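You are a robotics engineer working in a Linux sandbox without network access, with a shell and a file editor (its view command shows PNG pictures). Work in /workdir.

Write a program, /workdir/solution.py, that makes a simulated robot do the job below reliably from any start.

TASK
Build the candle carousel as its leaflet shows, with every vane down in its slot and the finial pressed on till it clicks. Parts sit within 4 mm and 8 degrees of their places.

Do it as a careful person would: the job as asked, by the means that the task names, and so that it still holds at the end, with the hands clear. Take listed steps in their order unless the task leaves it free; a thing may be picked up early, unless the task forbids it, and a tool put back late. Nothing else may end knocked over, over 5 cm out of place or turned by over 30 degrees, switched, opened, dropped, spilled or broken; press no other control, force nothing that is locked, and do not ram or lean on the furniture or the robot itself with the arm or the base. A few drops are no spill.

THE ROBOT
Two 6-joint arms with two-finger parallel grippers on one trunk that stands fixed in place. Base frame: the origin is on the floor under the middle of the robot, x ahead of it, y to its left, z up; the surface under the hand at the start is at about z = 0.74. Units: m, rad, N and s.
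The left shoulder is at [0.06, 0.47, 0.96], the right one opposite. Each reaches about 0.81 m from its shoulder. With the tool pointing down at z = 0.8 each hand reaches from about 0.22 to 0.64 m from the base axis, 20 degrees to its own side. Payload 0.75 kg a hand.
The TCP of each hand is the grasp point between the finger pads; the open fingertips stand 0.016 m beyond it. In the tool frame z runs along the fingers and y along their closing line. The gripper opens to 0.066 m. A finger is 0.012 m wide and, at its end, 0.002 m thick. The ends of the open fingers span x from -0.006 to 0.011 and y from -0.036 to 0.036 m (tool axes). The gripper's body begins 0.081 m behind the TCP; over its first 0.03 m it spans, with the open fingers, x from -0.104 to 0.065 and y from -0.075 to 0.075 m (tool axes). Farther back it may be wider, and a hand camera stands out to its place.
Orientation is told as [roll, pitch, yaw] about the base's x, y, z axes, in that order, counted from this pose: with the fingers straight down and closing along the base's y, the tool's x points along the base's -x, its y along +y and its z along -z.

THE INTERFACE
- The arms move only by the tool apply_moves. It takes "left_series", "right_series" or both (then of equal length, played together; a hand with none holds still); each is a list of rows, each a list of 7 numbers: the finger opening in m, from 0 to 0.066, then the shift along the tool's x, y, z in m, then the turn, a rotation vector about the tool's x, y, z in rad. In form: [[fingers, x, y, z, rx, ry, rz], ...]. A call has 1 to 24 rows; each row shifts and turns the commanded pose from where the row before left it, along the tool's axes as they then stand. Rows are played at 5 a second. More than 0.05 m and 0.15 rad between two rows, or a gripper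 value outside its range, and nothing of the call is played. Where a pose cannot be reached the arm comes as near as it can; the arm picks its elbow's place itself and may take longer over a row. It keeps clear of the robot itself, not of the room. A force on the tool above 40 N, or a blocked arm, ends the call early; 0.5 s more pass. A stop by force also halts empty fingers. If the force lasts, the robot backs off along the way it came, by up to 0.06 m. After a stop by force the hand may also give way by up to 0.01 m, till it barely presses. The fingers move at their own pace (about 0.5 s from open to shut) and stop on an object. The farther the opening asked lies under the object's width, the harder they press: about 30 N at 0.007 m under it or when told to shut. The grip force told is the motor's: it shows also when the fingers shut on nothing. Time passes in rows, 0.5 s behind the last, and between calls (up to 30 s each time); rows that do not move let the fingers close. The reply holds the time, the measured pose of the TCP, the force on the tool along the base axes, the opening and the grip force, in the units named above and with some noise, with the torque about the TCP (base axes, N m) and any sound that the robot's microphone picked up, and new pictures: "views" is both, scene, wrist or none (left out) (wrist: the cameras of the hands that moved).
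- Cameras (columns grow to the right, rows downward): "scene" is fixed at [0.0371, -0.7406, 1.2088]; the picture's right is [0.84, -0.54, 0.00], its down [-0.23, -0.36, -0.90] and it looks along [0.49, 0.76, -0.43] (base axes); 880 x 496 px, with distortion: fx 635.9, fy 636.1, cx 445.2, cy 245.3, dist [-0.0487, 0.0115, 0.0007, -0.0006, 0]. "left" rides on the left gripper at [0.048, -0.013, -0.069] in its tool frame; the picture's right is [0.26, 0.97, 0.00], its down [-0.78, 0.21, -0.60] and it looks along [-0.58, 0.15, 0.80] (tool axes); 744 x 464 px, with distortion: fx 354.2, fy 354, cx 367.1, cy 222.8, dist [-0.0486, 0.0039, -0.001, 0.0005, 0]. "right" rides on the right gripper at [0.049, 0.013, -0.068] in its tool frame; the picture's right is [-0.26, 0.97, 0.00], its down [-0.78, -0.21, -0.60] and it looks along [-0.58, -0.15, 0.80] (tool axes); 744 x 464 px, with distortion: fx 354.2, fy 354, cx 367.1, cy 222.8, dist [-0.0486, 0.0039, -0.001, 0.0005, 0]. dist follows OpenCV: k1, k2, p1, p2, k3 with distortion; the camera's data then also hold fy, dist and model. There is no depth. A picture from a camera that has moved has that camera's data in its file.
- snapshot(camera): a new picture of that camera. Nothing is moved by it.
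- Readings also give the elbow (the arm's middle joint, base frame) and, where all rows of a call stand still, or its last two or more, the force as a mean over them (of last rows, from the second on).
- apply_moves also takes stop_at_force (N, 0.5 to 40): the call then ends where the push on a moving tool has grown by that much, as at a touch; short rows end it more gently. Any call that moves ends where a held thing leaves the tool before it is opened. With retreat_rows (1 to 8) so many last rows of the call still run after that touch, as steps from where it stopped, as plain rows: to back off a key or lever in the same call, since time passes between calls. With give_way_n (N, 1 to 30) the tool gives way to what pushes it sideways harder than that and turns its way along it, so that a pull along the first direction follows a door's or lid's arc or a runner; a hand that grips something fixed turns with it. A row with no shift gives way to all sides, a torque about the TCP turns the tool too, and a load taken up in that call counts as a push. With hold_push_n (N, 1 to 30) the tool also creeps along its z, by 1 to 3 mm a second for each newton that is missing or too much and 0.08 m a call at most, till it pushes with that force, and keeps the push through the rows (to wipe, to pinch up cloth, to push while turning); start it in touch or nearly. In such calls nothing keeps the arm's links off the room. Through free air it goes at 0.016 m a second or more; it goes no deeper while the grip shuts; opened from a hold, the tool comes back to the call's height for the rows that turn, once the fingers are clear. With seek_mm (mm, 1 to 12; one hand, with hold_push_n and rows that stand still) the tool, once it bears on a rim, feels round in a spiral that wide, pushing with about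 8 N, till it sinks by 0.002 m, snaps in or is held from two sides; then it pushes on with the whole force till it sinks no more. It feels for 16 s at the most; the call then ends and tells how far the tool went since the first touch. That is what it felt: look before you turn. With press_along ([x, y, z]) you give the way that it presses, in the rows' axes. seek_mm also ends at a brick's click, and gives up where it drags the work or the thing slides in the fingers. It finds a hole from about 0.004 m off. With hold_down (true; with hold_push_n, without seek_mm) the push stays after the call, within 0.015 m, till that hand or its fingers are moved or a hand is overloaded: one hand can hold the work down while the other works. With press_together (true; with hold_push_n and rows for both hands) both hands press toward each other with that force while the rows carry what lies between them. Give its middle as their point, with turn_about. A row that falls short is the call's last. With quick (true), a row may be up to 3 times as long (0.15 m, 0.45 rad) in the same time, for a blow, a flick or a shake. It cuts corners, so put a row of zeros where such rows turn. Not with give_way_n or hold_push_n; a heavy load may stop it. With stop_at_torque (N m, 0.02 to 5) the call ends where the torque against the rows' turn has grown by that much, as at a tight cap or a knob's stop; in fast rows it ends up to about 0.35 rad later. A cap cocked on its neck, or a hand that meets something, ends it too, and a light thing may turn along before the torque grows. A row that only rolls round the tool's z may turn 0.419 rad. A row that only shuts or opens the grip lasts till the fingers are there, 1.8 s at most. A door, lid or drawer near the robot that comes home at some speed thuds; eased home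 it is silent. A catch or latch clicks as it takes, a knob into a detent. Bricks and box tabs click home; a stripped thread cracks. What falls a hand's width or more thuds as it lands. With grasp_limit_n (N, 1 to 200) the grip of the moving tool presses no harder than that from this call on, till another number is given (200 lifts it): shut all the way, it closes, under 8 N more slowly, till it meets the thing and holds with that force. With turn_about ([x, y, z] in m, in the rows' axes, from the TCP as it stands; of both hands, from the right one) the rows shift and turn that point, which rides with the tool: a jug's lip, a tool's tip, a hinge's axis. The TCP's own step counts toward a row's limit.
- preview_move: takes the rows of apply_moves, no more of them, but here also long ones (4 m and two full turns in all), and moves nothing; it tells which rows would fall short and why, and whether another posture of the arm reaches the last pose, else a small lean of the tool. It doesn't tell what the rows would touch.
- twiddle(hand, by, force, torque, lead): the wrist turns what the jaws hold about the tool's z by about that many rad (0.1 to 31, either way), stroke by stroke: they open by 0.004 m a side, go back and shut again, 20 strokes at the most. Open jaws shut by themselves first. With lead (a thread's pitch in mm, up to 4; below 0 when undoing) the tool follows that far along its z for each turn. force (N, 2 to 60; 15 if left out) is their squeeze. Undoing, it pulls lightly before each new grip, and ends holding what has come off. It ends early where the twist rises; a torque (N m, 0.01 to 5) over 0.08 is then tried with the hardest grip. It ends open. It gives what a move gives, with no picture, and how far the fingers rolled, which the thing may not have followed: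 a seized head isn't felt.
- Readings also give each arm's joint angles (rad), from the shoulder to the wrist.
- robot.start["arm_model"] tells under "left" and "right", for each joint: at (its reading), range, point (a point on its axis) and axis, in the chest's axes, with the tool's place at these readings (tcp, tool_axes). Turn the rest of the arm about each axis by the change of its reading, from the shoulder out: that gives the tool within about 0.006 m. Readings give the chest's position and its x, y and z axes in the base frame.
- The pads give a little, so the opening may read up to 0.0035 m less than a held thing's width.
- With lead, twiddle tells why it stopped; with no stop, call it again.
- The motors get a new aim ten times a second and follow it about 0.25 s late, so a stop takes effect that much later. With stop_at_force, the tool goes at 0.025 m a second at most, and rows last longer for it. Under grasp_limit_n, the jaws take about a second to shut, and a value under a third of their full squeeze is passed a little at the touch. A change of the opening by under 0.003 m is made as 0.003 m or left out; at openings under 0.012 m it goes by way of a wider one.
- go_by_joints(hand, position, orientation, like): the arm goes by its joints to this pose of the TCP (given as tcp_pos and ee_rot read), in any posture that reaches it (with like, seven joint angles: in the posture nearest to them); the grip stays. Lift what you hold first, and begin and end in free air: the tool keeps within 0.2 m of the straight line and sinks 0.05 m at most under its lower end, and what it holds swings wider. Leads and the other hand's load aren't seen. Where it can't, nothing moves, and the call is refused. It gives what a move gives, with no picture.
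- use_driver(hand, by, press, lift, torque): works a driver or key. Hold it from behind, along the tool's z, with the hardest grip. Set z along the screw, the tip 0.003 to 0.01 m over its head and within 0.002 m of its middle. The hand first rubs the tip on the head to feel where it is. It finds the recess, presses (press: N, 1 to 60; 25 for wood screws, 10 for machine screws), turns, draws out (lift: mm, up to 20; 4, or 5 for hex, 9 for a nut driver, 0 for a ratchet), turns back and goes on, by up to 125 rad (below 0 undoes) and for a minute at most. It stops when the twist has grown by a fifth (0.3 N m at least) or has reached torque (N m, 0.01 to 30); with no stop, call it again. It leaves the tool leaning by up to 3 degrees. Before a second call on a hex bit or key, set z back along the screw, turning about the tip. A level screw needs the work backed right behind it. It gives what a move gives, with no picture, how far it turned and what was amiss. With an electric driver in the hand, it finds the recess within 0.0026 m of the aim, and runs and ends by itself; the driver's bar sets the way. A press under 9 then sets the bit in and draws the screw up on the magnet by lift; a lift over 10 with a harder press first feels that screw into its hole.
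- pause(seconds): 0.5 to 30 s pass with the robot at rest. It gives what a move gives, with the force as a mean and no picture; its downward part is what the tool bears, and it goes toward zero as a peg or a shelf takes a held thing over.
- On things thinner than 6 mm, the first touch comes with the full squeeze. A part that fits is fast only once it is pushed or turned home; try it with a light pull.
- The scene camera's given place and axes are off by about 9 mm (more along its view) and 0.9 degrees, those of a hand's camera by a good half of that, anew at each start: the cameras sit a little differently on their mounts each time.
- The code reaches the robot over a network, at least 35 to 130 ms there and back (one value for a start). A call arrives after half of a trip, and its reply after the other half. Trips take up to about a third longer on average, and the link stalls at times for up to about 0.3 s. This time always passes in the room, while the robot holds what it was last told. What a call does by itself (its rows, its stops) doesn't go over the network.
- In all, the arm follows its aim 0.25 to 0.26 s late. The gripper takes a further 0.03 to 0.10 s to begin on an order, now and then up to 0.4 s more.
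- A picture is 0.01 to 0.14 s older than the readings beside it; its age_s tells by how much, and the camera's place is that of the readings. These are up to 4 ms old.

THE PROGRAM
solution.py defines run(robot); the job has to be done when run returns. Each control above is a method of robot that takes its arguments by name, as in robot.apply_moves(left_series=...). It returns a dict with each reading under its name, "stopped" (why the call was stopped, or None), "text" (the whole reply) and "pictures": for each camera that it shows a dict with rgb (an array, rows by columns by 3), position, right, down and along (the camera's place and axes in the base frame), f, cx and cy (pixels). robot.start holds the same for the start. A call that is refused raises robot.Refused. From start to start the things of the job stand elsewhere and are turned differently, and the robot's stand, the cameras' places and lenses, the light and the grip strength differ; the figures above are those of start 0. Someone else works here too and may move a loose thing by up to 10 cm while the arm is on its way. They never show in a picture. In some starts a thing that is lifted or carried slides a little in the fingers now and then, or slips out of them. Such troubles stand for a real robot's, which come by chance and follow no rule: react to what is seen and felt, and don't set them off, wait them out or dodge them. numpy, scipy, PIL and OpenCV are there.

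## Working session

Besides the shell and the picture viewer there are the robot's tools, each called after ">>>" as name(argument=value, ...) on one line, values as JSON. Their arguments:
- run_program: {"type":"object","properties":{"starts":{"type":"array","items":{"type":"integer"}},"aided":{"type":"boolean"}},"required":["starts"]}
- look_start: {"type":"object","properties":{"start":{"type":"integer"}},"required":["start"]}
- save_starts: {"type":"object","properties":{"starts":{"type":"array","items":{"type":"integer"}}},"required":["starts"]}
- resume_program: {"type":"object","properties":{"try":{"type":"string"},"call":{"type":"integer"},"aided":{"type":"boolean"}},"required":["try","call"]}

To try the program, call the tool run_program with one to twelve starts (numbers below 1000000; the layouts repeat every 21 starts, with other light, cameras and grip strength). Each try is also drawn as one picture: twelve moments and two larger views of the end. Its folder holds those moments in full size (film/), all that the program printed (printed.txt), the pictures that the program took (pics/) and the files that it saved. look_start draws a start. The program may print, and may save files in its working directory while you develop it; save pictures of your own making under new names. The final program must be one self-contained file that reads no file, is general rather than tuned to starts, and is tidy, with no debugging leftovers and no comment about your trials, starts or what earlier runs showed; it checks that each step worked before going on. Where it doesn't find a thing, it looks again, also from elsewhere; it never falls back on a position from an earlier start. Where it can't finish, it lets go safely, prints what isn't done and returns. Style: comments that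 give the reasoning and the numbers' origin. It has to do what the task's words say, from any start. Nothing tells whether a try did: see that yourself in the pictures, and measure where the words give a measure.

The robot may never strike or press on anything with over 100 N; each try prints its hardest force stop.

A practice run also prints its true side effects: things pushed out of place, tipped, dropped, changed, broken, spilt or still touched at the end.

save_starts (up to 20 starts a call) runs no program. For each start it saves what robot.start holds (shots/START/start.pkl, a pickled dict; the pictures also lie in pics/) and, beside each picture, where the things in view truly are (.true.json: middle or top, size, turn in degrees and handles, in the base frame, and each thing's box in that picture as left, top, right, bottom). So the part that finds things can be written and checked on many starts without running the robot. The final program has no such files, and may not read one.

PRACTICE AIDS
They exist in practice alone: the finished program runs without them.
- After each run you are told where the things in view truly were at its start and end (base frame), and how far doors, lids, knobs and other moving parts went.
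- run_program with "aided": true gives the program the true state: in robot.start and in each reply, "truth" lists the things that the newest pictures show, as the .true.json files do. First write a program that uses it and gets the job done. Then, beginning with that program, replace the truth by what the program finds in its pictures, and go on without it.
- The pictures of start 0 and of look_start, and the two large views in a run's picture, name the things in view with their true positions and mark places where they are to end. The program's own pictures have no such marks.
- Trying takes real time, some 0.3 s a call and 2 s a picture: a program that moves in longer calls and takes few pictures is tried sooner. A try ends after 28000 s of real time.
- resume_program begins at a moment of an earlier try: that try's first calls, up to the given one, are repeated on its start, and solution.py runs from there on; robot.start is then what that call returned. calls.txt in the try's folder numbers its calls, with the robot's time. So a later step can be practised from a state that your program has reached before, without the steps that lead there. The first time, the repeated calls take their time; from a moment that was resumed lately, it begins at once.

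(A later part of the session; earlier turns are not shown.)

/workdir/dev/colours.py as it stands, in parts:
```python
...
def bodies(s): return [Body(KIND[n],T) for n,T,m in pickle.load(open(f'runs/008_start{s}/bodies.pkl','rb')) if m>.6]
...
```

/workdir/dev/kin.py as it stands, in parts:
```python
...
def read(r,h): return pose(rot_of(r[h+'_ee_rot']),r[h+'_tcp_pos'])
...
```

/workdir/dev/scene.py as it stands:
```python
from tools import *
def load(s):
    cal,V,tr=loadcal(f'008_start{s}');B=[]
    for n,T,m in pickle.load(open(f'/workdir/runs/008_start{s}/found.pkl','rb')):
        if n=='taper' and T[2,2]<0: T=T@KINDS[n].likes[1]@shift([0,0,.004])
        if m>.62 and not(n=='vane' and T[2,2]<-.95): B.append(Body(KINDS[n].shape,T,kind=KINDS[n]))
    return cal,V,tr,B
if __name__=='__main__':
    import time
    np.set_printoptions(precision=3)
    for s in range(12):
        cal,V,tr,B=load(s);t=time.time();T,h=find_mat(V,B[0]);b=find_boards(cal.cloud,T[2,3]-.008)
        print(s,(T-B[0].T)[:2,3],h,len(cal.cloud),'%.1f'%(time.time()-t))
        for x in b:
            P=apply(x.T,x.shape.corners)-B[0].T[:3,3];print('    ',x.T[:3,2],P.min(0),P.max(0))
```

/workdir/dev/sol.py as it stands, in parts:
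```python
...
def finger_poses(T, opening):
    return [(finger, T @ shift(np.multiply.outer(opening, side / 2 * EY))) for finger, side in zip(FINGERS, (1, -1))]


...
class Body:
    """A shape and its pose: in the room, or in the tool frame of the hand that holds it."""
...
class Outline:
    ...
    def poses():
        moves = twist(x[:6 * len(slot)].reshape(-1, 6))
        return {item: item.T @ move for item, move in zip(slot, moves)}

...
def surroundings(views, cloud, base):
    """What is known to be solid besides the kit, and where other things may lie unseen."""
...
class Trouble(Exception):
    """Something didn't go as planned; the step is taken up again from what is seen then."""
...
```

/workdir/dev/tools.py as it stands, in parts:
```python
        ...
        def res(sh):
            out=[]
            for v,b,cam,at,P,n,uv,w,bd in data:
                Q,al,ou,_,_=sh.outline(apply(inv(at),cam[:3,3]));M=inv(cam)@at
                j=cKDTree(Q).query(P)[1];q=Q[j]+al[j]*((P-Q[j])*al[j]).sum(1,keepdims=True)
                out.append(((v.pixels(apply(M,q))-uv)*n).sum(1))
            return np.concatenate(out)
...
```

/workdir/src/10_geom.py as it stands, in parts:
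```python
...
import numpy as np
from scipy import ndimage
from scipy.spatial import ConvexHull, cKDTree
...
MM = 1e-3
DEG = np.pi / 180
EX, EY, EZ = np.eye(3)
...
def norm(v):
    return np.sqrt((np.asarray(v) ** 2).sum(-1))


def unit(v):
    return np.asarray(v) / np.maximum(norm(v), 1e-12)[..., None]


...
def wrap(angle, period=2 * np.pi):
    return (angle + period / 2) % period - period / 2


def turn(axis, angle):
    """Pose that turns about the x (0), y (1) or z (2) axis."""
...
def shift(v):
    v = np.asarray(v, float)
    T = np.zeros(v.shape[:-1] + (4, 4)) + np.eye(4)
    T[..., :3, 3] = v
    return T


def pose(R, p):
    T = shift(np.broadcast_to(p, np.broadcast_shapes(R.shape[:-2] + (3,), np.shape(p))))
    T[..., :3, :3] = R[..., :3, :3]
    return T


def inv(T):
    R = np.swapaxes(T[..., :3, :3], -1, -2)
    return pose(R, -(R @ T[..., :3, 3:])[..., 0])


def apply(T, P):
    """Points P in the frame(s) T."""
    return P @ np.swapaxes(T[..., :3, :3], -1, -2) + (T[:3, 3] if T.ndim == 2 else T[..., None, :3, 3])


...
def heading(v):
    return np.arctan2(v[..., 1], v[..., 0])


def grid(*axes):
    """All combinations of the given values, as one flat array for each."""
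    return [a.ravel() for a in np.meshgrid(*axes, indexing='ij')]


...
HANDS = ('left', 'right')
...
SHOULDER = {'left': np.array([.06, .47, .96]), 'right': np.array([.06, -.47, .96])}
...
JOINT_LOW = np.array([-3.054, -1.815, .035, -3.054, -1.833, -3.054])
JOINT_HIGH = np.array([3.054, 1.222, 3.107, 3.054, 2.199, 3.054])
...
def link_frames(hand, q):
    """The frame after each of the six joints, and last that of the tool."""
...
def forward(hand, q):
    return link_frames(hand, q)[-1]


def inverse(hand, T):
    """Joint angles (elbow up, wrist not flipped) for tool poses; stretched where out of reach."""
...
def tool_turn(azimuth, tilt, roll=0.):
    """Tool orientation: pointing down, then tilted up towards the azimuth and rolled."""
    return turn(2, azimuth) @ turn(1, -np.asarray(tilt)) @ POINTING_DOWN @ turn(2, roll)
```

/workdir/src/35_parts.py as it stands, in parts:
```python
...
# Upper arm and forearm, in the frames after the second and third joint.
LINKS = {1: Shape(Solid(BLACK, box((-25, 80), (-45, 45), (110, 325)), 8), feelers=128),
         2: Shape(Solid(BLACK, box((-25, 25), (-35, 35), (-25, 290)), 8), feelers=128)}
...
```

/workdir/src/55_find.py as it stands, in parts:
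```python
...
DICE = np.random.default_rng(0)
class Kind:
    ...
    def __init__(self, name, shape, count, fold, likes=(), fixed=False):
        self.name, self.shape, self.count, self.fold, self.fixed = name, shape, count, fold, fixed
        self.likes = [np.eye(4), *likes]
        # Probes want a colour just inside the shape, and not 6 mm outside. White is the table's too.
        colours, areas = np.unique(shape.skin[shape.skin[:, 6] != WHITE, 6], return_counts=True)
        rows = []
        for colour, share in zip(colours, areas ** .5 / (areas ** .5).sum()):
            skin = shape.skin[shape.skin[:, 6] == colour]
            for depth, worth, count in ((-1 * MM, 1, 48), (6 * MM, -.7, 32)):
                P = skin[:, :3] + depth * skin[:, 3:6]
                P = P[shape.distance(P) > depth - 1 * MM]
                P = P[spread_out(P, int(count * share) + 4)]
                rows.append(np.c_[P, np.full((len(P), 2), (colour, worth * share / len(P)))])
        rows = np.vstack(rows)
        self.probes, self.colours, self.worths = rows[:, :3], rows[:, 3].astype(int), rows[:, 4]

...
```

```bash
cd /workdir; cat > src/70_room.py <<'E'
# ---------------------------------------------------------------------------------------------
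# Keeping clear of things
# ---------------------------------------------------------------------------------------------

NEVER = 1e3      # the cost of what cannot be done
ROOMY = .016     # clearances are not worked out beyond this
HOME = {hand: np.array([0, -.39, 1.75, 0, 1.3, 0]) for hand in HANDS}


class Solids:
    """The convex pieces of placed shapes, given as (shape, pose)."""

    def __init__(self, placed):
        self.placed = list(placed)
        self.planes = np.vstack([shape.planes @ inv(T) for shape, T in self.placed]).astype(np.float32)
        bounds = np.array([(P.min(0), P.max(0)) for shape, T in self.placed for P in (apply(T, h) for h in shape.hulls)])
        self.low, self.high = np.float32(bounds[:, 0]), np.float32(bounds[:, 1])

    def gap(self, shape, T, most=ROOMY):
        """How far a shape in each of the poses T stays from these solids."""
        if len(T) > 250:
            return np.concatenate([self.gap(shape, T[k:k + 250], most) for k in range(0, len(T), 250)])
        points, centres, radii = shape.bunches
        gaps, centres, reach = np.full(len(T), most), np.float32(apply(T, centres)), np.float32(radii[:, None] + most)
        low, high = centres - reach, centres + reach
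        # Boxes round all poses, then round each pose and each bunch, sort out what is far away.
        k = np.nonzero(((self.low < high.max((0, 1), initial=-9)) & (self.high > low.min((0, 1), initial=9))).all(1))[0]
        i, j = np.nonzero(((self.low[k] < high.max(1)[:, None]) & (self.high[k] > low.min(1)[:, None])).all(2))
        j, b = np.nonzero(((self.low[k := k[j], None] < high[i]) & (self.high[k, None] > low[i])).all(2))
        i, planes = i[j], self.planes[k[j]]
        near = ((planes[..., :3] @ centres[i, b, :, None])[..., 0] + planes[..., 3]).max(1) < reach[b, 0]
        i, b, planes = i[near], b[near], planes[near] @ np.float32(T[i[near]])
        np.minimum.at(gaps, i, (planes[..., :3] @ np.float32(points[b]).transpose(0, 2, 1) + planes[..., 3:]).max(1).min(1))
        return gaps

    def least_gap(self, parts):
        """The least gap of several shapes, given as (shape, poses, margin), for each set of poses."""
        gaps = np.full(len(parts[0][1]), ROOMY)
        for shape, T, margin in parts:
            alive = gaps > -1 * MM
            gaps[alive] = np.minimum(gaps[alive], self.gap(shape, T[alive], ROOMY + margin) - margin)
        return gaps


def gripper_parts(T, opening):
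    """The margins make up for the spacing of the feelers, and for what the model leaves out."""
    return [(finger, F, 0.) for finger, F in finger_poses(T, opening)] + [(PALM, T, 5 * MM)]


def arm_parts(hand, q, opening, load=None):
    frames = link_frames(hand, q)
    return (gripper_parts(frames[-1], opening) + [(link, frames[k], 12 * MM) for k, link in LINKS.items()]
            + ([(load.shape, frames[-1] @ load.T, 0.)] if load else []))


def awkwardness(q):
    """The cost of postures. They keep some way from the joints' ends, from a stretched elbow and
    a straight wrist (where rows are ambiguous), and from folding the bracket onto the forearm."""
    spare = np.minimum(q - JOINT_LOW, JOINT_HIGH - q).min(-1) - .16
    elbow, wrist = q[..., 2] - .42, q[..., 4] - .22
    fold = 2 - .35 * np.maximum(-np.cos(q[..., 5]), 0) - q[..., 4]
    slack = np.stack([spare, elbow, wrist, fold], -1)
    cost = (np.maximum(1 - slack / (.2, .35, .3, .15), 0) ** 2).sum(-1) + .03 * (q[..., 3] ** 2 + q[..., 5] ** 2)
    return np.where(slack.min(-1) > 0, cost, NEVER)


def tightness(gap, least=.8 * MM):
    """The cost of a small clearance."""
    return np.where(gap > least, 2.5 * np.maximum(1 - gap / (7 * MM), 0) ** 2, NEVER)


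def travel(a, b):
    """About how far the hand goes between postures, from each joint's usual lever."""
    return norm((b - a) * (.5, .55, .45, .2, .22, .13))


def find_way(hand, start, goal, solids, opening, load):
    """Postures that lead clear of the solids, each with its clearance (a lazy roadmap)."""
    def gaps(q):
        return solids.least_gap(arm_parts(hand, q, opening, load))

    # Near a tight end the way may be as tight, but it has to open out from there.
    ends = np.array([start, goal])
    end_gaps = np.minimum(gaps(ends), ROOMY) - 1.5 * MM

    def wanted(q):
        return np.minimum((end_gaps + .12 * travel(q[:, None], ends)).min(1), .012)

    def leg(a, b):
        q = np.linspace(a, b, int(travel(a, b) / .008) + 2)[1:]
        gap = gaps(q)
        return (q, gap) if (gap >= wanted(q)).all() else None

    legs = {(0, 1): leg(start, goal)}
    if legs[0, 1]:
        return legs[0, 1]
    nodes = ends
    for count in (120, 300, 500):
        along = np.clip(DICE.uniform(-.4, 1.4, (count, 1)), 0, 1)
        T = forward(hand, start + along * (goal - start) + DICE.normal(size=(count, 6)) * DICE.random((count, 1)) ** 2
                    * (.25, .1, .1, .6, .4, .6))
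        back = DICE.random((count, 1)) * unit(SHOULDER[hand] - T[:, :3, 3]) * (.15, .15, 0)
        q = np.vstack([HOME[hand], inverse(hand, shift(back + .22 * DICE.random((count, 1)) ** 1.5 * EZ) @ T)])
        q = q[awkwardness(q) < NEVER]
        nodes = np.vstack([nodes, q[gaps(q) >= wanted(q)]])
        lengths = travel(nodes[:, None], nodes) + .04
        for (a, b), found in legs.items():
            lengths[a, b] *= bool(found)
        for _ in range(count):
            before, chain = csgraph.dijkstra(lengths, indices=0, return_predecessors=True)[1], [1]
            while chain[0] > 0:
                chain.insert(0, before[chain[0]])
            if chain[0] < 0:
                break
            for a, b in zip(chain, chain[1:]):
                if (a, b) not in legs:
                    legs[a, b] = leg(nodes[a], nodes[b])
                if not legs[a, b]:
                    lengths[a, b] = 0
                    break
            else:
                return [np.concatenate(column) for column in zip(*[legs[ab] for ab in zip(chain, chain[1:])])]
    raise Trouble('no clear way for the %s arm' % hand)


def paced(start, q, gaps):
    """One posture for each row: slow at the ends, at corners (which the lag cuts) and where it is tight."""
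    q, gaps = np.vstack([start, q]), np.r_[gaps[0], gaps]
    steps = np.maximum(travel(q[:-1], q[1:]), 1e-9)
    way, s = np.diff(q, axis=0) / steps[:, None], np.r_[0, np.cumsum(steps)]
    bend = np.r_[2, travel(way[:-1], way[1:]), 2]
    speed = np.minimum(np.clip(2.6 * gaps, .006, .042), .004 + .006 / (bend + .1))
    speed[1:] = np.minimum(speed[1:], .13 / np.maximum(norm(way[:, 3:]) + abs(way[:, :3]).sum(1) / 2, 1e-6))
    speed = np.sqrt((speed ** 2 + 2 * .008 * abs(s[:, None] - s)).min(1))
    rows = np.r_[0, np.cumsum(2 * steps / (speed[:-1] + speed[1:]))]
    at = np.linspace(0, rows[-1], int(rows[-1]) + 2)[1:]
    return np.stack([np.interp(at, rows, column) for column in q.T], 1)
E
sed -i 's/^from scipy import ndimage/from scipy import ndimage\nfrom scipy.sparse import csgraph/' src/10_geom.py
cat > src/75_grips.py <<'E'
# ---------------------------------------------------------------------------------------------
# Ways to hold the parts
# ---------------------------------------------------------------------------------------------

PLAY = 10 * MM        # how much wider than the part the fingers come and go
BACK_OFF = 25 * MM    # how far they come and go along their own length


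class Grips:
    """Poses of the tool in a part's frame, each with the width between the pads and a cost."""

    def __init__(self, G, width, cost):
        self.G, self.width, self.cost = G, width, cost

    def __len__(self):
        return len(self.G)

    def __getitem__(self, index):
        return Grips(self.G[index], self.width[index], self.cost[index])

    @property
    def opening(self):
        return np.minimum(self.width + PLAY, OPEN)

    def turned(self, turns):
        """Each grip after each of the turns of the part."""
        return Grips((turns @ self.G[:, None]).reshape(-1, 4, 4), *(a.repeat(len(turns)) for a in (self.width, self.cost)))

    def priced(self, cost):
        return Grips(self.G, self.width, np.minimum(cost, NEVER))

    def best(self, count):
        order = np.argsort(self.cost)[:count]
        return self[order[self.cost[order] < NEVER]]


def pinches(point, width, cost, T=np.eye(4), sides=(0,), depths=(9,)):
    """Grips that close on a point (mm) along the y axis of T, coming from all round that axis.

    The pads' middle is at x = 3 mm in the tool; `depths` are the point's z there."""
    roll, side, depth = grid(np.arange(24) * 15 * DEG, np.array(sides) * DEG, depths)
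    G = shift(np.array(point) * MM) @ T @ turn(1, roll) @ turn(2, side) @ shift(-MM * (np.outer(depth, EZ) + 3 * EX))
    return G, np.full(len(G), width * MM), cost + .15 * abs(depth - 9)


def grips_on(shape, *spots):
    """Those of the pinches in which nothing but the pads comes near the part."""
    grips, part = Grips(*map(np.concatenate, zip(*spots))), Solids([(shape, np.eye(4))])
    gaps = [part.least_gap(gripper_parts(grips.G @ shift(-back * BACK_OFF * EZ), grips.opening)) for back in (0, .5, 1)]
    touch = part.least_gap(gripper_parts(grips.G, grips.width))
    return grips[(np.min(gaps, 0) > 2 * MM) & (touch > -.4 * MM)]


BOTH = (0, 180)
ON_BLADE = pose(BLADE @ turn(0, 90 * DEG), (0, 0, 0))
GRIPS = {
    'platter': grips_on(PLATTER, *[pinches((0, 0, z), 6, cost, turn(2, a * DEG))
                                   for z, cost in ((100, 0), (70, .2), (140, .6)) for a in range(0, 120, 15)]),
    'tree': grips_on(TREE, pinches((0, 0, 16.5), 26, 0), pinches((0, 0, 6), 16.8, 1)),
    'post': grips_on(POST, pinches((0, 0, 88), 15, .1), pinches((0, 0, 60), 15, 0), pinches((0, 0, 10), 24, 1)),
    'beam': grips_on(BEAM, *[pinches((0, y, 5), 22, abs(y) / 40, turn(2, 90 * DEG), BOTH, (10, 12.5)) for y in (0, 25, 50)]),
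    'taper': grips_on(TAPER, *[pinches((0, 0, z), 12.8, cost, depths=(9, 12)) for z, cost in ((52, 0), (32, .1), (10, 1))]),
    'hub': grips_on(HUB, pinches((0, 0, 12), 54, 0, turn(2, 90 * DEG), BOTH),
                    *[pinches((0, 0, 25.5), 6, 2, turn(2, a * DEG), depths=(13.5,)) for a in (0, 30)]),
    'vane': grips_on(VANE, pinches((4.6, 0, 10.5), 6.2, 0, sides=BOTH), pinches((0, 0, -6.5), 4.1, 1.5, sides=BOTH, depths=(11,)),
                     *[pinches((x, 0, 11.9), 2.2, x / 60, ON_BLADE, BOTH, (10,)) for x in (30, 48, 68)]),
    'finial': grips_on(FINIAL, pinches((0, 0, 30), 18.2, 0, depths=(10,)), pinches((0, 0, 5), 14.2, .5, depths=(11,))),
}
E
cat > dev/t1.py <<'E'
import time;t=time.time()
from scene import *
print('import',time.time()-t)
for n,g in GRIPS.items():
    c=apply(g.G,np.array([[.003,0,.009]]))[:,0]
    print(n,len(g),[(round(w*1e3,1),int((abs(g.width-w)<1e-6).sum())) for w in np.unique(g.width)])
cal,V,tr,B=load(2);S,D=surroundings(V,cal.cloud,B[0])
t=time.time();so=Solids((b.shape,b.T) for b in B+S+D);print(len(so.planes),time.time()-t)
g=GRIPS['tree'].turned(turn(2,np.arange(24)*15*DEG));T=[b for b in B if b.kind.name=='tree'][2].T@g.G
q=inverse('right',T);ok=awkwardness(q)<NEVER;print(len(g),ok.sum())
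t=time.time();gp=so.least_gap(arm_parts('right',q[ok],g.opening[ok]));print(time.time()-t,(gp>.001).sum())
k=np.nonzero(gp>.001)[0]
for i in k[::12]:
    t=time.time();goal=inverse('right',T[ok][i]@shift(-.03*EZ));P,G=find_way('right',HOME['right'],goal,so,.036,None);R=paced(HOME['right'],P,G);print(len(P),len(R),G.min().round(4),'%.2f'%(time.time()-t))
E
./py dev/t1.py
```

```text
import 1.608881950378418
platter 328 [(np.float64(6.0), 328)]
tree 24 [(np.float64(26.0), 24)]
post 55 [(np.float64(15.0), 37), (np.float64(24.0), 18)]
beam 188 [(np.float64(22.0), 188)]
taper 144 [(np.float64(12.8), 144)]
hub 48 [(np.float64(54.0), 48)]
vane 162 [(np.float64(2.2), 110), (np.float64(4.1), 29), (np.float64(6.2), 23)]
finial 47 [(np.float64(14.2), 23), (np.float64(18.2), 24)]
114 0.002214670181274414
576 38
0.016574621200561523 0
```

```bash
cd /workdir; sed -i 's/(-45, 45), (110, 325))/(-45, 45), (170, 325))/' src/35_parts.py
sed -i 's/pinches((0, 0, 6), 16.8, 1))/pinches((0, 0, 4.5), 16.8, 1, depths=(11.5,)))/; s/np.min(gaps, 0) > 2 \* MM/np.min(gaps, 0) > .9 * MM/' src/75_grips.py
cat >> dev/t1.py <<'E'
for sh,TT,m in arm_parts('right',q[ok],g.opening[ok]): print((so.gap(sh,TT)*1e3).round(0))
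E
./py dev/t1.py
```

```text
import 1.4852406978607178
platter 328 [(np.float64(6.0), 328)]
tree 35 [(np.float64(16.8), 11), (np.float64(26.0), 24)]
post 57 [(np.float64(15.0), 39), (np.float64(24.0), 18)]
beam 188 [(np.float64(22.0), 188)]
taper 144 [(np.float64(12.8), 144)]
hub 50 [(np.float64(6.0), 2), (np.float64(54.0), 48)]
vane 166 [(np.float64(2.2), 110), (np.float64(4.1), 33), (np.float64(6.2), 23)]
finial 48 [(np.float64(14.2), 24), (np.float64(18.2), 24)]
114 0.0023756027221679688
840 38
0.0184781551361084 16
114 30 0.0121 0.06
118 41 0.0108 0.15
[4. 4. 3. 4. 4. 3. 4. 4. 4. 4. 4. 4. 4. 4. 4. 4. 4. 4. 4. 4. 4. 4. 4. 4. 4. 4. 4. 4. 3. 4. 4. 3. 4. 4. 1. 2. 2. 2.]
[4. 4. 3. 4. 4. 3. 4. 4. 4. 4. 4. 4. 4. 4. 4. 4. 4. 4. 4. 4. 4. 4. 4. 4. 4. 4. 4. 4. 3. 4. 4. 3. 4. 4. 1. 1. 1. 1.]
[-19. -18.  -3.  -3.  -3.  -2.  -2.  -2.  10.  16.  16.  16.  16.  16.  16.  16.  16.  16.  16.  16.  16.  16.  16.  16.   1.   1.   2.   2. -31. -31. -31. -31. -30. -30. -67. -67. -67. -67.]
[16. 16. 16. 16. 16. 16. 16. 16. 16. 16. 16. 16. 16. 16. 16. 16. 16. 16. 16. 16. 16. 16. 16. 16. 16. 16. 16. 16. 16. 16. 16. 16. 16. 16. 16. 16. 16. 16.]
[ 2. 16.  1. -3.  1. 15. 16. 16. 16. 16. 16. 16. 16. 16. 16. 16. 16. 16. 16. 16. 16. 16. 16. 16. 16. 16. 16. 16.  2. -2.  2. 16. 16. 16.  3. -1. 16. 16.]
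```

```bash
cd /workdir; python - <<'E'
def sub(f,a,b,n=1):
    s=open(f).read(); assert a in s,(f,a); open(f,'w').write(s.replace(a,b,n))
sub('src/55_find.py',"""        self.likes = [np.eye(4), *likes]
""","""        self.likes, self.turns = [np.eye(4), *likes], turn(2, np.linspace(0, 2 * np.pi, fold or 24, False))
""")
sub('src/75_grips.py',"        return Grips(self.G[index], self.width[index], self.cost[index])","        index = np.atleast_1d(index)\n        return Grips(self.G[index], self.width[index], self.cost[index])")
E
cat > src/80_plan.py <<'E'
# ---------------------------------------------------------------------------------------------
# Planning: which hand takes a part how, and whether it has to change hands on its way
# ---------------------------------------------------------------------------------------------

LIFT = 30 * MM     # a part is lifted straight up by this much
HOVER = 12 * MM    # and brought to this height above what it goes onto
HANDOVER = 3.      # the cost of changing hands


def holding(solids, hand, kind, grips, poses, rise):
    """The grips, priced with the least cost of holding a part in one of the poses (coming or
    going with open fingers, and rising or sinking with the part); and the tool's poses then."""
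    T = (np.reshape(poses, (-1, 1, 4, 4)) @ kind.turns).reshape(-1, 4, 4) @ grips.G[:, None]
    flat, each = T.reshape(-1, 4, 4), np.repeat(np.arange(len(grips)), T.shape[1])
    steps = [(0, 0), (0, 1), (1, 0), (.5, 0), (0, .5)]
    alive, costs, gaps = np.arange(len(flat)), np.zeros(len(flat)), np.full(len(flat), ROOMY)
    postures = np.zeros((len(steps), len(flat), 6))
    for q, (back, up) in zip(postures, steps):
        q[alive] = inverse(hand, shift(up * rise * EZ) @ flat[alive] @ shift(-back * BACK_OFF * EZ))
        jumps = abs(q[alive] - postures[0, alive]).max(1) > .7
        costs[alive] = np.maximum(costs[alive], awkwardness(q[alive]) + NEVER * jumps)
        alive = alive[costs[alive] < NEVER]
    for q, (back, up) in zip(postures, steps):
        opening = (grips.width if up else grips.opening)[each[alive]]
        gaps[alive] = np.minimum(gaps[alive], solids.least_gap(arm_parts(hand, q[alive], opening)))
        alive = alive[tightness(gaps[alive]) < NEVER]
    costs = (costs + tightness(gaps)).reshape(T.shape[:2])
    return grips.priced(grips.cost + costs.min(1)), T[np.arange(len(T)), costs.argmin(1)]


def pair_costs(held, grips):
    """The cost of coming into each of the grips while the other hand has the part in `held`."""
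    D = inv(held.G[0]) @ grips.G
    # The hands need room for their bodies; so they have to come from different sides.
    apart = np.arccos(np.clip(D[:, 2, 2], -1, 1))
    alive, gaps = np.nonzero(apart > 55 * DEG)[0], np.full(len(grips), ROOMY)
    giver = Solids((shape, T) for opening, back in ((held.width, 0), (held.opening, 0), (held.opening, BACK_OFF))
                   for shape, T, _ in gripper_parts(shift(-back * EZ), opening[0]))
    for back in (0, BACK_OFF):
        parts = gripper_parts(D[alive] @ shift(-back * EZ), grips.opening[alive])
        gaps[alive] = np.minimum(gaps[alive], giver.least_gap(parts[::-1]))
        alive = alive[gaps[alive] > 2 * MM]
    costs = np.full(len(grips), NEVER)
    costs[alive] = tightness(gaps[alive] - 1.2 * MM) + grips.cost[alive] + held.cost[0] + HANDOVER
    return costs


class Route:
    """Plans the way of one part to one of the seats, past solids among which it isn't counted."""

    def __init__(self, kind, solids, seats, depth):
        self.kind, self.solids, self.seats, self.rise = kind, solids, seats, depth + HOVER
        self.grips, self.known_ends, self.known_stands = GRIPS[kind.name], {}, {}

    def mounting(self, hand, grips):
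        return holding(self.solids, hand, self.kind, grips, self.seats, self.rise)

    def ends(self, hand):
        """The best grips in which a hand can mount the part."""
        if hand not in self.known_ends:
            self.known_ends[hand] = self.mounting(hand, self.grips)[0].best(40)
        return self.known_ends[hand]

    def stands(self, hand):
        """Random tool poses in which a hand can hold out a part to the other one, with their costs."""
        if hand not in self.known_stands:
            side, n = np.sign(SHOULDER[hand][1]), 9000
            T = shift(DICE.uniform((.3, -.2, .84), (.52, .2, 1.12), (n, 3))) @ tool_turn(
                side * DICE.uniform(-2.4, .3, n), np.arccos(DICE.uniform(-.6, 1, n)), DICE.uniform(-np.pi, np.pi, n))
            q, away = inverse(hand, T), inverse(hand, T @ shift(-BACK_OFF * EZ))
            # What slips from a low hold does not bounce far.
            costs = np.maximum(awkwardness(q), awkwardness(away)) + 4 * (T[:, 2, 3] - .84)
            good = np.nonzero(costs < 2.5)[0]
            self.known_stands[hand] = T[good], costs[good]
        return self.known_stands[hand]

    def meeting(self, hand, held, taken):
        """The cost and the giver's tool pose for passing the part from one grip into another."""
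        T, costs = self.stands(hand)
        U = T @ inv(held.G[0]) @ taken.G[0]
        q, p = inverse(hand, T), [inverse(OTHER[hand], U @ shift(-back * EZ)) for back in (0, BACK_OFF)]
        costs = costs + np.maximum(*map(awkwardness, p)) + NEVER * (abs(p[0] - p[1]).max(1) > .5)
        order = np.argsort(costs)[:40]
        order = order[costs[order] < NEVER]
        load = Body(self.kind.shape, inv(held.G[0]))
        order = order[self.solids.least_gap(arm_parts(hand, q[order], held.opening[0], load)) >= ROOMY]
        order = order[self.solids.least_gap(arm_parts(OTHER[hand], p[0][order], taken.opening[0])) >= ROOMY]
        for k in order[:4]:
            giver, taker = arm_parts(hand, q[k], 0.), arm_parts(OTHER[hand], np.array(p)[:, k], 0.)
            if min(Solids(part[:2] for part in giver[3:]).least_gap(taker).min(),
                   Solids(part[:2] for part in giver).least_gap(taker[3:]).min()) >= ROOMY:
                return costs[k], T[k]
        return NEVER, None

    def by_one_handover(self, hand, held):
        """Chains of grips with their costs, leaving out that of the meetings."""
        ends = self.ends(OTHER[hand]).turned(self.kind.turns)
        costs = np.array([pair_costs(held[a], ends) for a in range(len(held))])
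        for a, b in zip(*np.unravel_index(np.argsort(costs, None), costs.shape)):
            yield costs[a, b], (held[a], ends[b])

    def by_two_handovers(self, hand, held):
        turns, ends = self.kind.turns[::1 + (not self.kind.fold)], self.ends(hand).best(8)
        relay = self.grips[np.arange(0, len(self.grips), 1 + len(self.grips) // 200)].turned(turns)
        if len(ends):
            first, second = (np.array([pair_costs(grips[k], relay) for k in range(len(grips))]) for grips in (held, ends))
            first, second = (costs.reshape(len(costs), -1, len(turns)).swapaxes(0, 1) for costs in (first, second))
            total = first.min((1, 2)) + second.min((1, 2))
            for c in np.argsort(total):
                (a, s), (b, t) = (np.unravel_index(costs[c].argmin(), costs.shape[1:]) for costs in (first, second))
                last = ends[b].turned(turns[None, s] @ inv(turns[t]))
                yield total[c], (held[a], relay[c * len(turns) + s], last)

    def plan(self, sources):
        """The cheapest way on from the grips that each hand has or can get.

        Gives the cost, the hand, its chain of grips and the giver's tool pose at the first handover."""
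        best = NEVER, None, (), None
        for hand, held in sources.items():
            direct = self.mounting(hand, held)[0].best(1) if len(held) else ()
            if len(direct) and direct.cost[0] < best[0]:
                best = direct.cost[0], hand, (direct,), None
        for count, chains, most in ((1, self.by_one_handover, 16), (2, self.by_two_handovers, 8)):
            for hand, held in sources.items():
                if len(held) and held.cost.min() + count * (HANDOVER + 1) < best[0]:
                    for cost, chain in itertools.islice(chains(hand, held.best(most)), 60):
                        if cost + count >= best[0]:
                            break
                        meetings = []
                        for giver, a, b in zip((hand, OTHER[hand]), chain, chain[1:]):
                            if cost < best[0]:
                                meetings.append(self.meeting(giver, a, b))
                                cost += meetings[-1][0]
                        if cost < best[0]:
                            best = cost, hand, chain, meetings[0][1]
        return best
E
cat > dev/t2.py <<'E'
import time
from scene import *
def seats(base):
    base=pose(turn(2,wrap(heading(base[:3,0]),np.pi)),base[:3,3]);at=lambda T,p:T@shift(np.array(p)*MM)
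    pl=at(base,(0,0,19));hub=at(pl,(0,0,157))@turn(2,30*DEG);sl=hub@SLOT_PLACES;sl[:,:3,3]=apply(hub,SLOT_PLACES[:,:3,3]*MM)
    return [('platter',[pl],23),('tree',[at(pl,p) for p in TREE_PLACES],10),('post',[at(base,p) for p in POST_PLACES],16),('beam',[at(base,(0,0,141))],43),
      ('taper',[at(base,p) for p in CUP_PLACES],12),('hub',[hub],8),('vane',sl[::2],13),('vane',sl[1::2],13),('finial',[at(hub,(0,0,22))],8)]
for s in map(int,sys.argv[1:]):
    cal,V,tr,B=load(s);S,D=surroundings(V,cal.cloud,B[0]);done=[];line='%d:'%s
    for name,ST,depth in seats(B[0].T):
        ST=list(ST);kind=KINDS[name];line+=' | '+name
        while ST:
            t=time.time();parts=[b for b in B if b.kind is kind and b not in done]
            if not parts: line+=' none';break
            ST.sort(key=lambda T:-T[0,3]);seat=ST.pop(0);res=[]
            for p in parts[:1]:
                so=Solids((b.shape,b.T) for b in B+S+D if b is not p);r=Route(kind,so,[seat],depth*MM)
                src={h:holding(so,h,kind,r.grips,[p.T],LIFT)[0].best(60) for h in HANDS}
                c,h,chain,T=r.plan(src);res.append((c,h,chain,p,[len(x) for x in src.values()],[len(r.ends(h)) for h in HANDS] if c>=NEVER else ''))
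            c,h,chain,p,ns,ne=min(res,key=lambda x:x[0])
            line+=' %s%d:%.1f'%(h[0],len(chain),c)+('(%.0fs)'%(time.time()-t) if time.time()-t>2 else '') if h else ' FAIL%s%s'%(ns,ne)
            p.T=seat;done.append(p)
    print(line,flush=True)
E
./py dev/t2.py 2 0
```

```text
2: | platter r1:0.0 | tree FAIL[0, 0][1, 0] r1:3.8 r1:0.5 | post l1:0.3 r1:0.1 | beam FAIL[0, 0][40, 40] | taper r2:5.8 r1:1.3 r1:0.2 r1:0.0 | hub r1:1.0 | vane FAIL[0, 0][16, 3] l2:4.2 FAIL[0, 0][40, 13] | vane FAIL[7, 0][0, 0] l1:2.5 FAIL[0, 0][20, 40] | finial FAIL[0, 0][5, 5]
0: | platter r1:0.0 | tree FAIL[0, 0][0, 0] FAIL[0, 0][2, 4] r1:1.8 | post r1:0.1 r1:0.6 | beam FAIL[0, 0][34, 40] | taper r3:8.3(3s) FAIL[0, 29][3, 0] r1:0.0 r1:0.2 | hub r1:0.8 | vane l3:10.7 l2:4.1 FAIL[0, 0][38, 12] | vane FAIL[5, 5][0, 0] FAIL[0, 0][20, 0] l2:4.4 | finial l3:11.2
```

```bash
cd /workdir; cat > dev/why.py <<'E'
from scene import *
from collections import Counter
def why(bodies,hand,kind,grips,poses,rise):
    T=((np.reshape(poses,(-1,1,4,4))@kind.turns).reshape(-1,4,4)@grips.G[:,None]);each=np.repeat(np.arange(len(grips)),T.shape[1]);T=T.reshape(-1,4,4)
    steps=[(0,0),(0,1),(1,0),(.5,0),(0,.5)];Q=np.array([inverse(hand,shift(u*rise*EZ)@T@shift(-b*BACK_OFF*EZ)) for b,u in steps])
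    ok=np.nonzero((awkwardness(Q).max(0)<NEVER)&(T[:,2,2]<.5))[0];G=np.full((len(ok),len(bodies),5),ROOMY)
    for j,b in enumerate(bodies):
        so=Solids([(b.shape,b.T)])
        for q,(bk,u) in zip(Q,steps):
            for k,(sh,TT,m) in enumerate(arm_parts(hand,q[ok],(grips.width if u else grips.opening)[each[ok]])):
                if len(ok): G[:,j,k]=np.minimum(G[:,j,k],so.gap(sh,TT,ROOMY+m)-m)
    o='   %s %s ik %d:'%(hand,kind.name,len(ok))
    for i in np.argsort(-G.min((1,2)))[:4]:
        j,k=np.unravel_index(G[i].argmin(),G[i].shape);b=bodies[j]
        o+=' [%.1f %s-%s w%.0f tilt%.0f]'%(G[i,j,k]*1e3,'FFPUA'[k],b.kind.name if b.kind else 'S%d'%sum(x.kind is None for x in bodies[:j]),grips.width[each[ok[i]]]*1e3,np.arccos(-T[ok[i],2,2])/DEG)
    return o
E
python - <<'E'
s=open('/workdir/dev/t2.py').read()
s=s.replace("from scene import *","from why import *")
s=s.replace("            p.T=seat;","""            if not h:
                bs=[b for b in B+S+D if b is not p]
                if not any(ns): print('pick',p.T[:3,3],p.T[2,:3],*[why(bs,x,kind,r.grips,[p.T],LIFT) for x in HANDS],sep='\\n'*0)
                if not all(ne): print('place',seat[:3,3],*[why(bs,x,kind,r.grips,[seat],r.rise) for x in HANDS])
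            p.T=seat;""")
open('/workdir/dev/t2.py','w').write(s)
E
./py dev/t2.py 2 0
```

```text
pick[ 0.66 -0.07  0.74][-0. -0.  1.]   left tree ik 0:   right tree ik 0:
place [0.53 0.03 0.77]    left tree ik 45: [1.2 F-platter w26 tilt45] [0.3 F-platter w26 tilt45] [-0.2 P-base w26 tilt60] [-1.5 F-platter w26 tilt45]    right tree ik 21: [-1.5 F-platter w26 tilt45] [-3.0 P-platter w26 tilt45] [-3.1 P-platter w26 tilt45] [-4.3 P-base w26 tilt60]
pick[0.31 0.03 0.75][-0.1 -0.   1. ]   left beam ik 116: [-0.3 F-S0 w22 tilt6] [-0.3 F-S0 w22 tilt6] [-0.3 F-S0 w22 tilt6] [-0.3 F-S0 w22 tilt6]   right beam ik 96: [-0.3 F-S0 w22 tilt6] [-0.3 F-S0 w22 tilt6] [-0.3 F-S0 w22 tilt6] [-0.3 F-S0 w22 tilt6]
pick[0.51 0.21 0.75][ 0.12 -0.98  0.17]   left vane ik 10: [-50.1 P-S1 w6 tilt78] [-52.8 P-S1 w4 tilt78] [-53.2 P-S1 w4 tilt78] [-59.3 P-S1 w6 tilt82]   right vane ik 0:
pick[0.34 0.28 0.75][ 0.16 -0.99  0.07]   left vane ik 35: [-1.6 F-vane rack w2 tilt40] [-2.2 F-vane rack w2 tilt40] [-2.3 F-vane rack w2 tilt32] [-2.4 F-vane rack w2 tilt32]   right vane ik 0:
place [0.5  0.02 0.95]    left vane ik 31: [-0.7 F-vane w6 tilt30] [-0.8 F-vane w6 tilt30] [-1.0 F-vane w2 tilt66] [-1.1 F-vane w2 tilt71]    right vane ik 15: [-8.4 P-post w2 tilt118] [-9.1 P-beam w2 tilt118] [-9.4 P-beam w2 tilt117] [-9.6 P-beam w2 tilt114]
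pick[0.62 0.36 0.75][ 0.16 -0.98  0.12]   left vane ik 21: [0.7 F-S0 w2 tilt47] [-3.5 P-vane rack w2 tilt47] [-6.9 P-vane rack w2 tilt47] [-12.3 P-vane rack w2 tilt47]   right vane ik 0:
pick[0.44 0.18 0.75][-0.9   0.42  0.06]   left finial ik 200: [-0.5 F-S0 w18 tilt19] [-0.9 F-S0 w18 tilt49] [-3.1 F-S0 w18 tilt20] [-3.6 P-beam w18 tilt20]   right finial ik 0:
2: | platter r1:0.0 | tree FAIL[0, 0][1, 0] r1:3.8 r1:0.5 | post l1:0.3 r1:0.1 | beam FAIL[0, 0][40, 40] | taper r2:5.8 r1:1.3 r1:0.2 r1:0.0 | hub r1:1.0 | vane FAIL[0, 0][16, 3] l2:4.2 FAIL[0, 0][40, 13] | vane FAIL[7, 0][0, 0] l1:2.5 FAIL[0, 0][20, 40] | finial FAIL[0, 0][5, 5]
pick[ 0.72 -0.22  0.76][ 0.41  0.87 -0.26]   left tree ik 0:   right tree ik 0:
place [ 0.57 -0.02  0.77]    left tree ik 9: [-4.7 P-platter w26 tilt45] [-6.0 F-platter w26 tilt45] [-6.0 P-platter w26 tilt45] [-6.2 F-platter w26 tilt60]    right tree ik 23: [-1.5 F-platter w26 tilt45] [-3.0 P-platter w26 tilt45] [-3.1 P-platter w26 tilt45] [-4.3 P-base w26 tilt60]
pick[ 0.7  -0.19  0.74][ 0.01 -0.01  1.  ]   left tree ik 0:   right tree ik 0:
pick[ 0.36 -0.07  0.76][-0.04  0.   -1.  ]   left beam ik 28: [0.1 F-S0 w22 tilt2] [-0.9 F-S0 w22 tilt15] [-0.9 F-S0 w22 tilt15] [-1.0 F-S0 w22 tilt15]   right beam ik 142: [0.4 F-S0 w22 tilt2] [0.4 F-S0 w22 tilt2] [0.3 F-S0 w22 tilt2] [0.3 F-S0 w22 tilt2]
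place [0.59 0.04 0.77]    left taper ik 141: [5.0 F-beam w13 tilt75] [1.7 P-beam w13 tilt60] [0.8 P-beam w13 tilt60] [-4.4 P-beam w13 tilt60]    right taper ik 0:
pick[0.45 0.29 0.75][ 0.14 -0.98  0.12]   left vane ik 43: [-19.8 P-S6 w2 tilt48] [-20.1 P-S6 w2 tilt39] [-20.1 P-S6 w2 tilt35] [-20.2 P-S6 w2 tilt35]   right vane ik 0:
place [ 0.55 -0.03  0.95]    left vane ik 21: [-1.1 F-vane w2 tilt71] [-3.0 F-vane w6 tilt45] [-4.8 P-vane w6 tilt60] [-4.8 P-vane w6 tilt45]    right vane ik 11: [-8.4 P-post w2 tilt118] [-9.1 P-beam w2 tilt118] [-9.6 P-beam w2 tilt114] [-9.7 P-beam w2 tilt118]
pick[0.62 0.22 0.75][ 0.17 -0.98  0.  ]   left vane ik 0:   right vane ik 0:
place [0.53 0.   0.95]    left vane ik 27: [16.0 F-base w2 tilt76] [16.0 F-base w2 tilt76] [16.0 F-base w2 tilt71] [16.0 F-base w2 tilt71]    right vane ik 22: [-1.0 F-vane w2 tilt66] [-1.7 P-vane w2 tilt62] [-2.6 P-vane w2 tilt63] [-3.0 F-vane w6 tilt45]
0: | platter r1:0.0 | tree FAIL[0, 0][0, 0] FAIL[0, 0][2, 4] r1:1.8 | post r1:0.1 r1:0.6 | beam FAIL[0, 0][34, 40] | taper r3:8.3(3s) FAIL[0, 29][3, 0] r1:0.0 r1:0.2 | hub r1:0.8 | vane l3:10.7 l2:4.1 FAIL[0, 0][38, 12] | vane FAIL[5, 5][0, 0] FAIL[0, 0][20, 0] l2:4.4 | finial l3:11.2
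```

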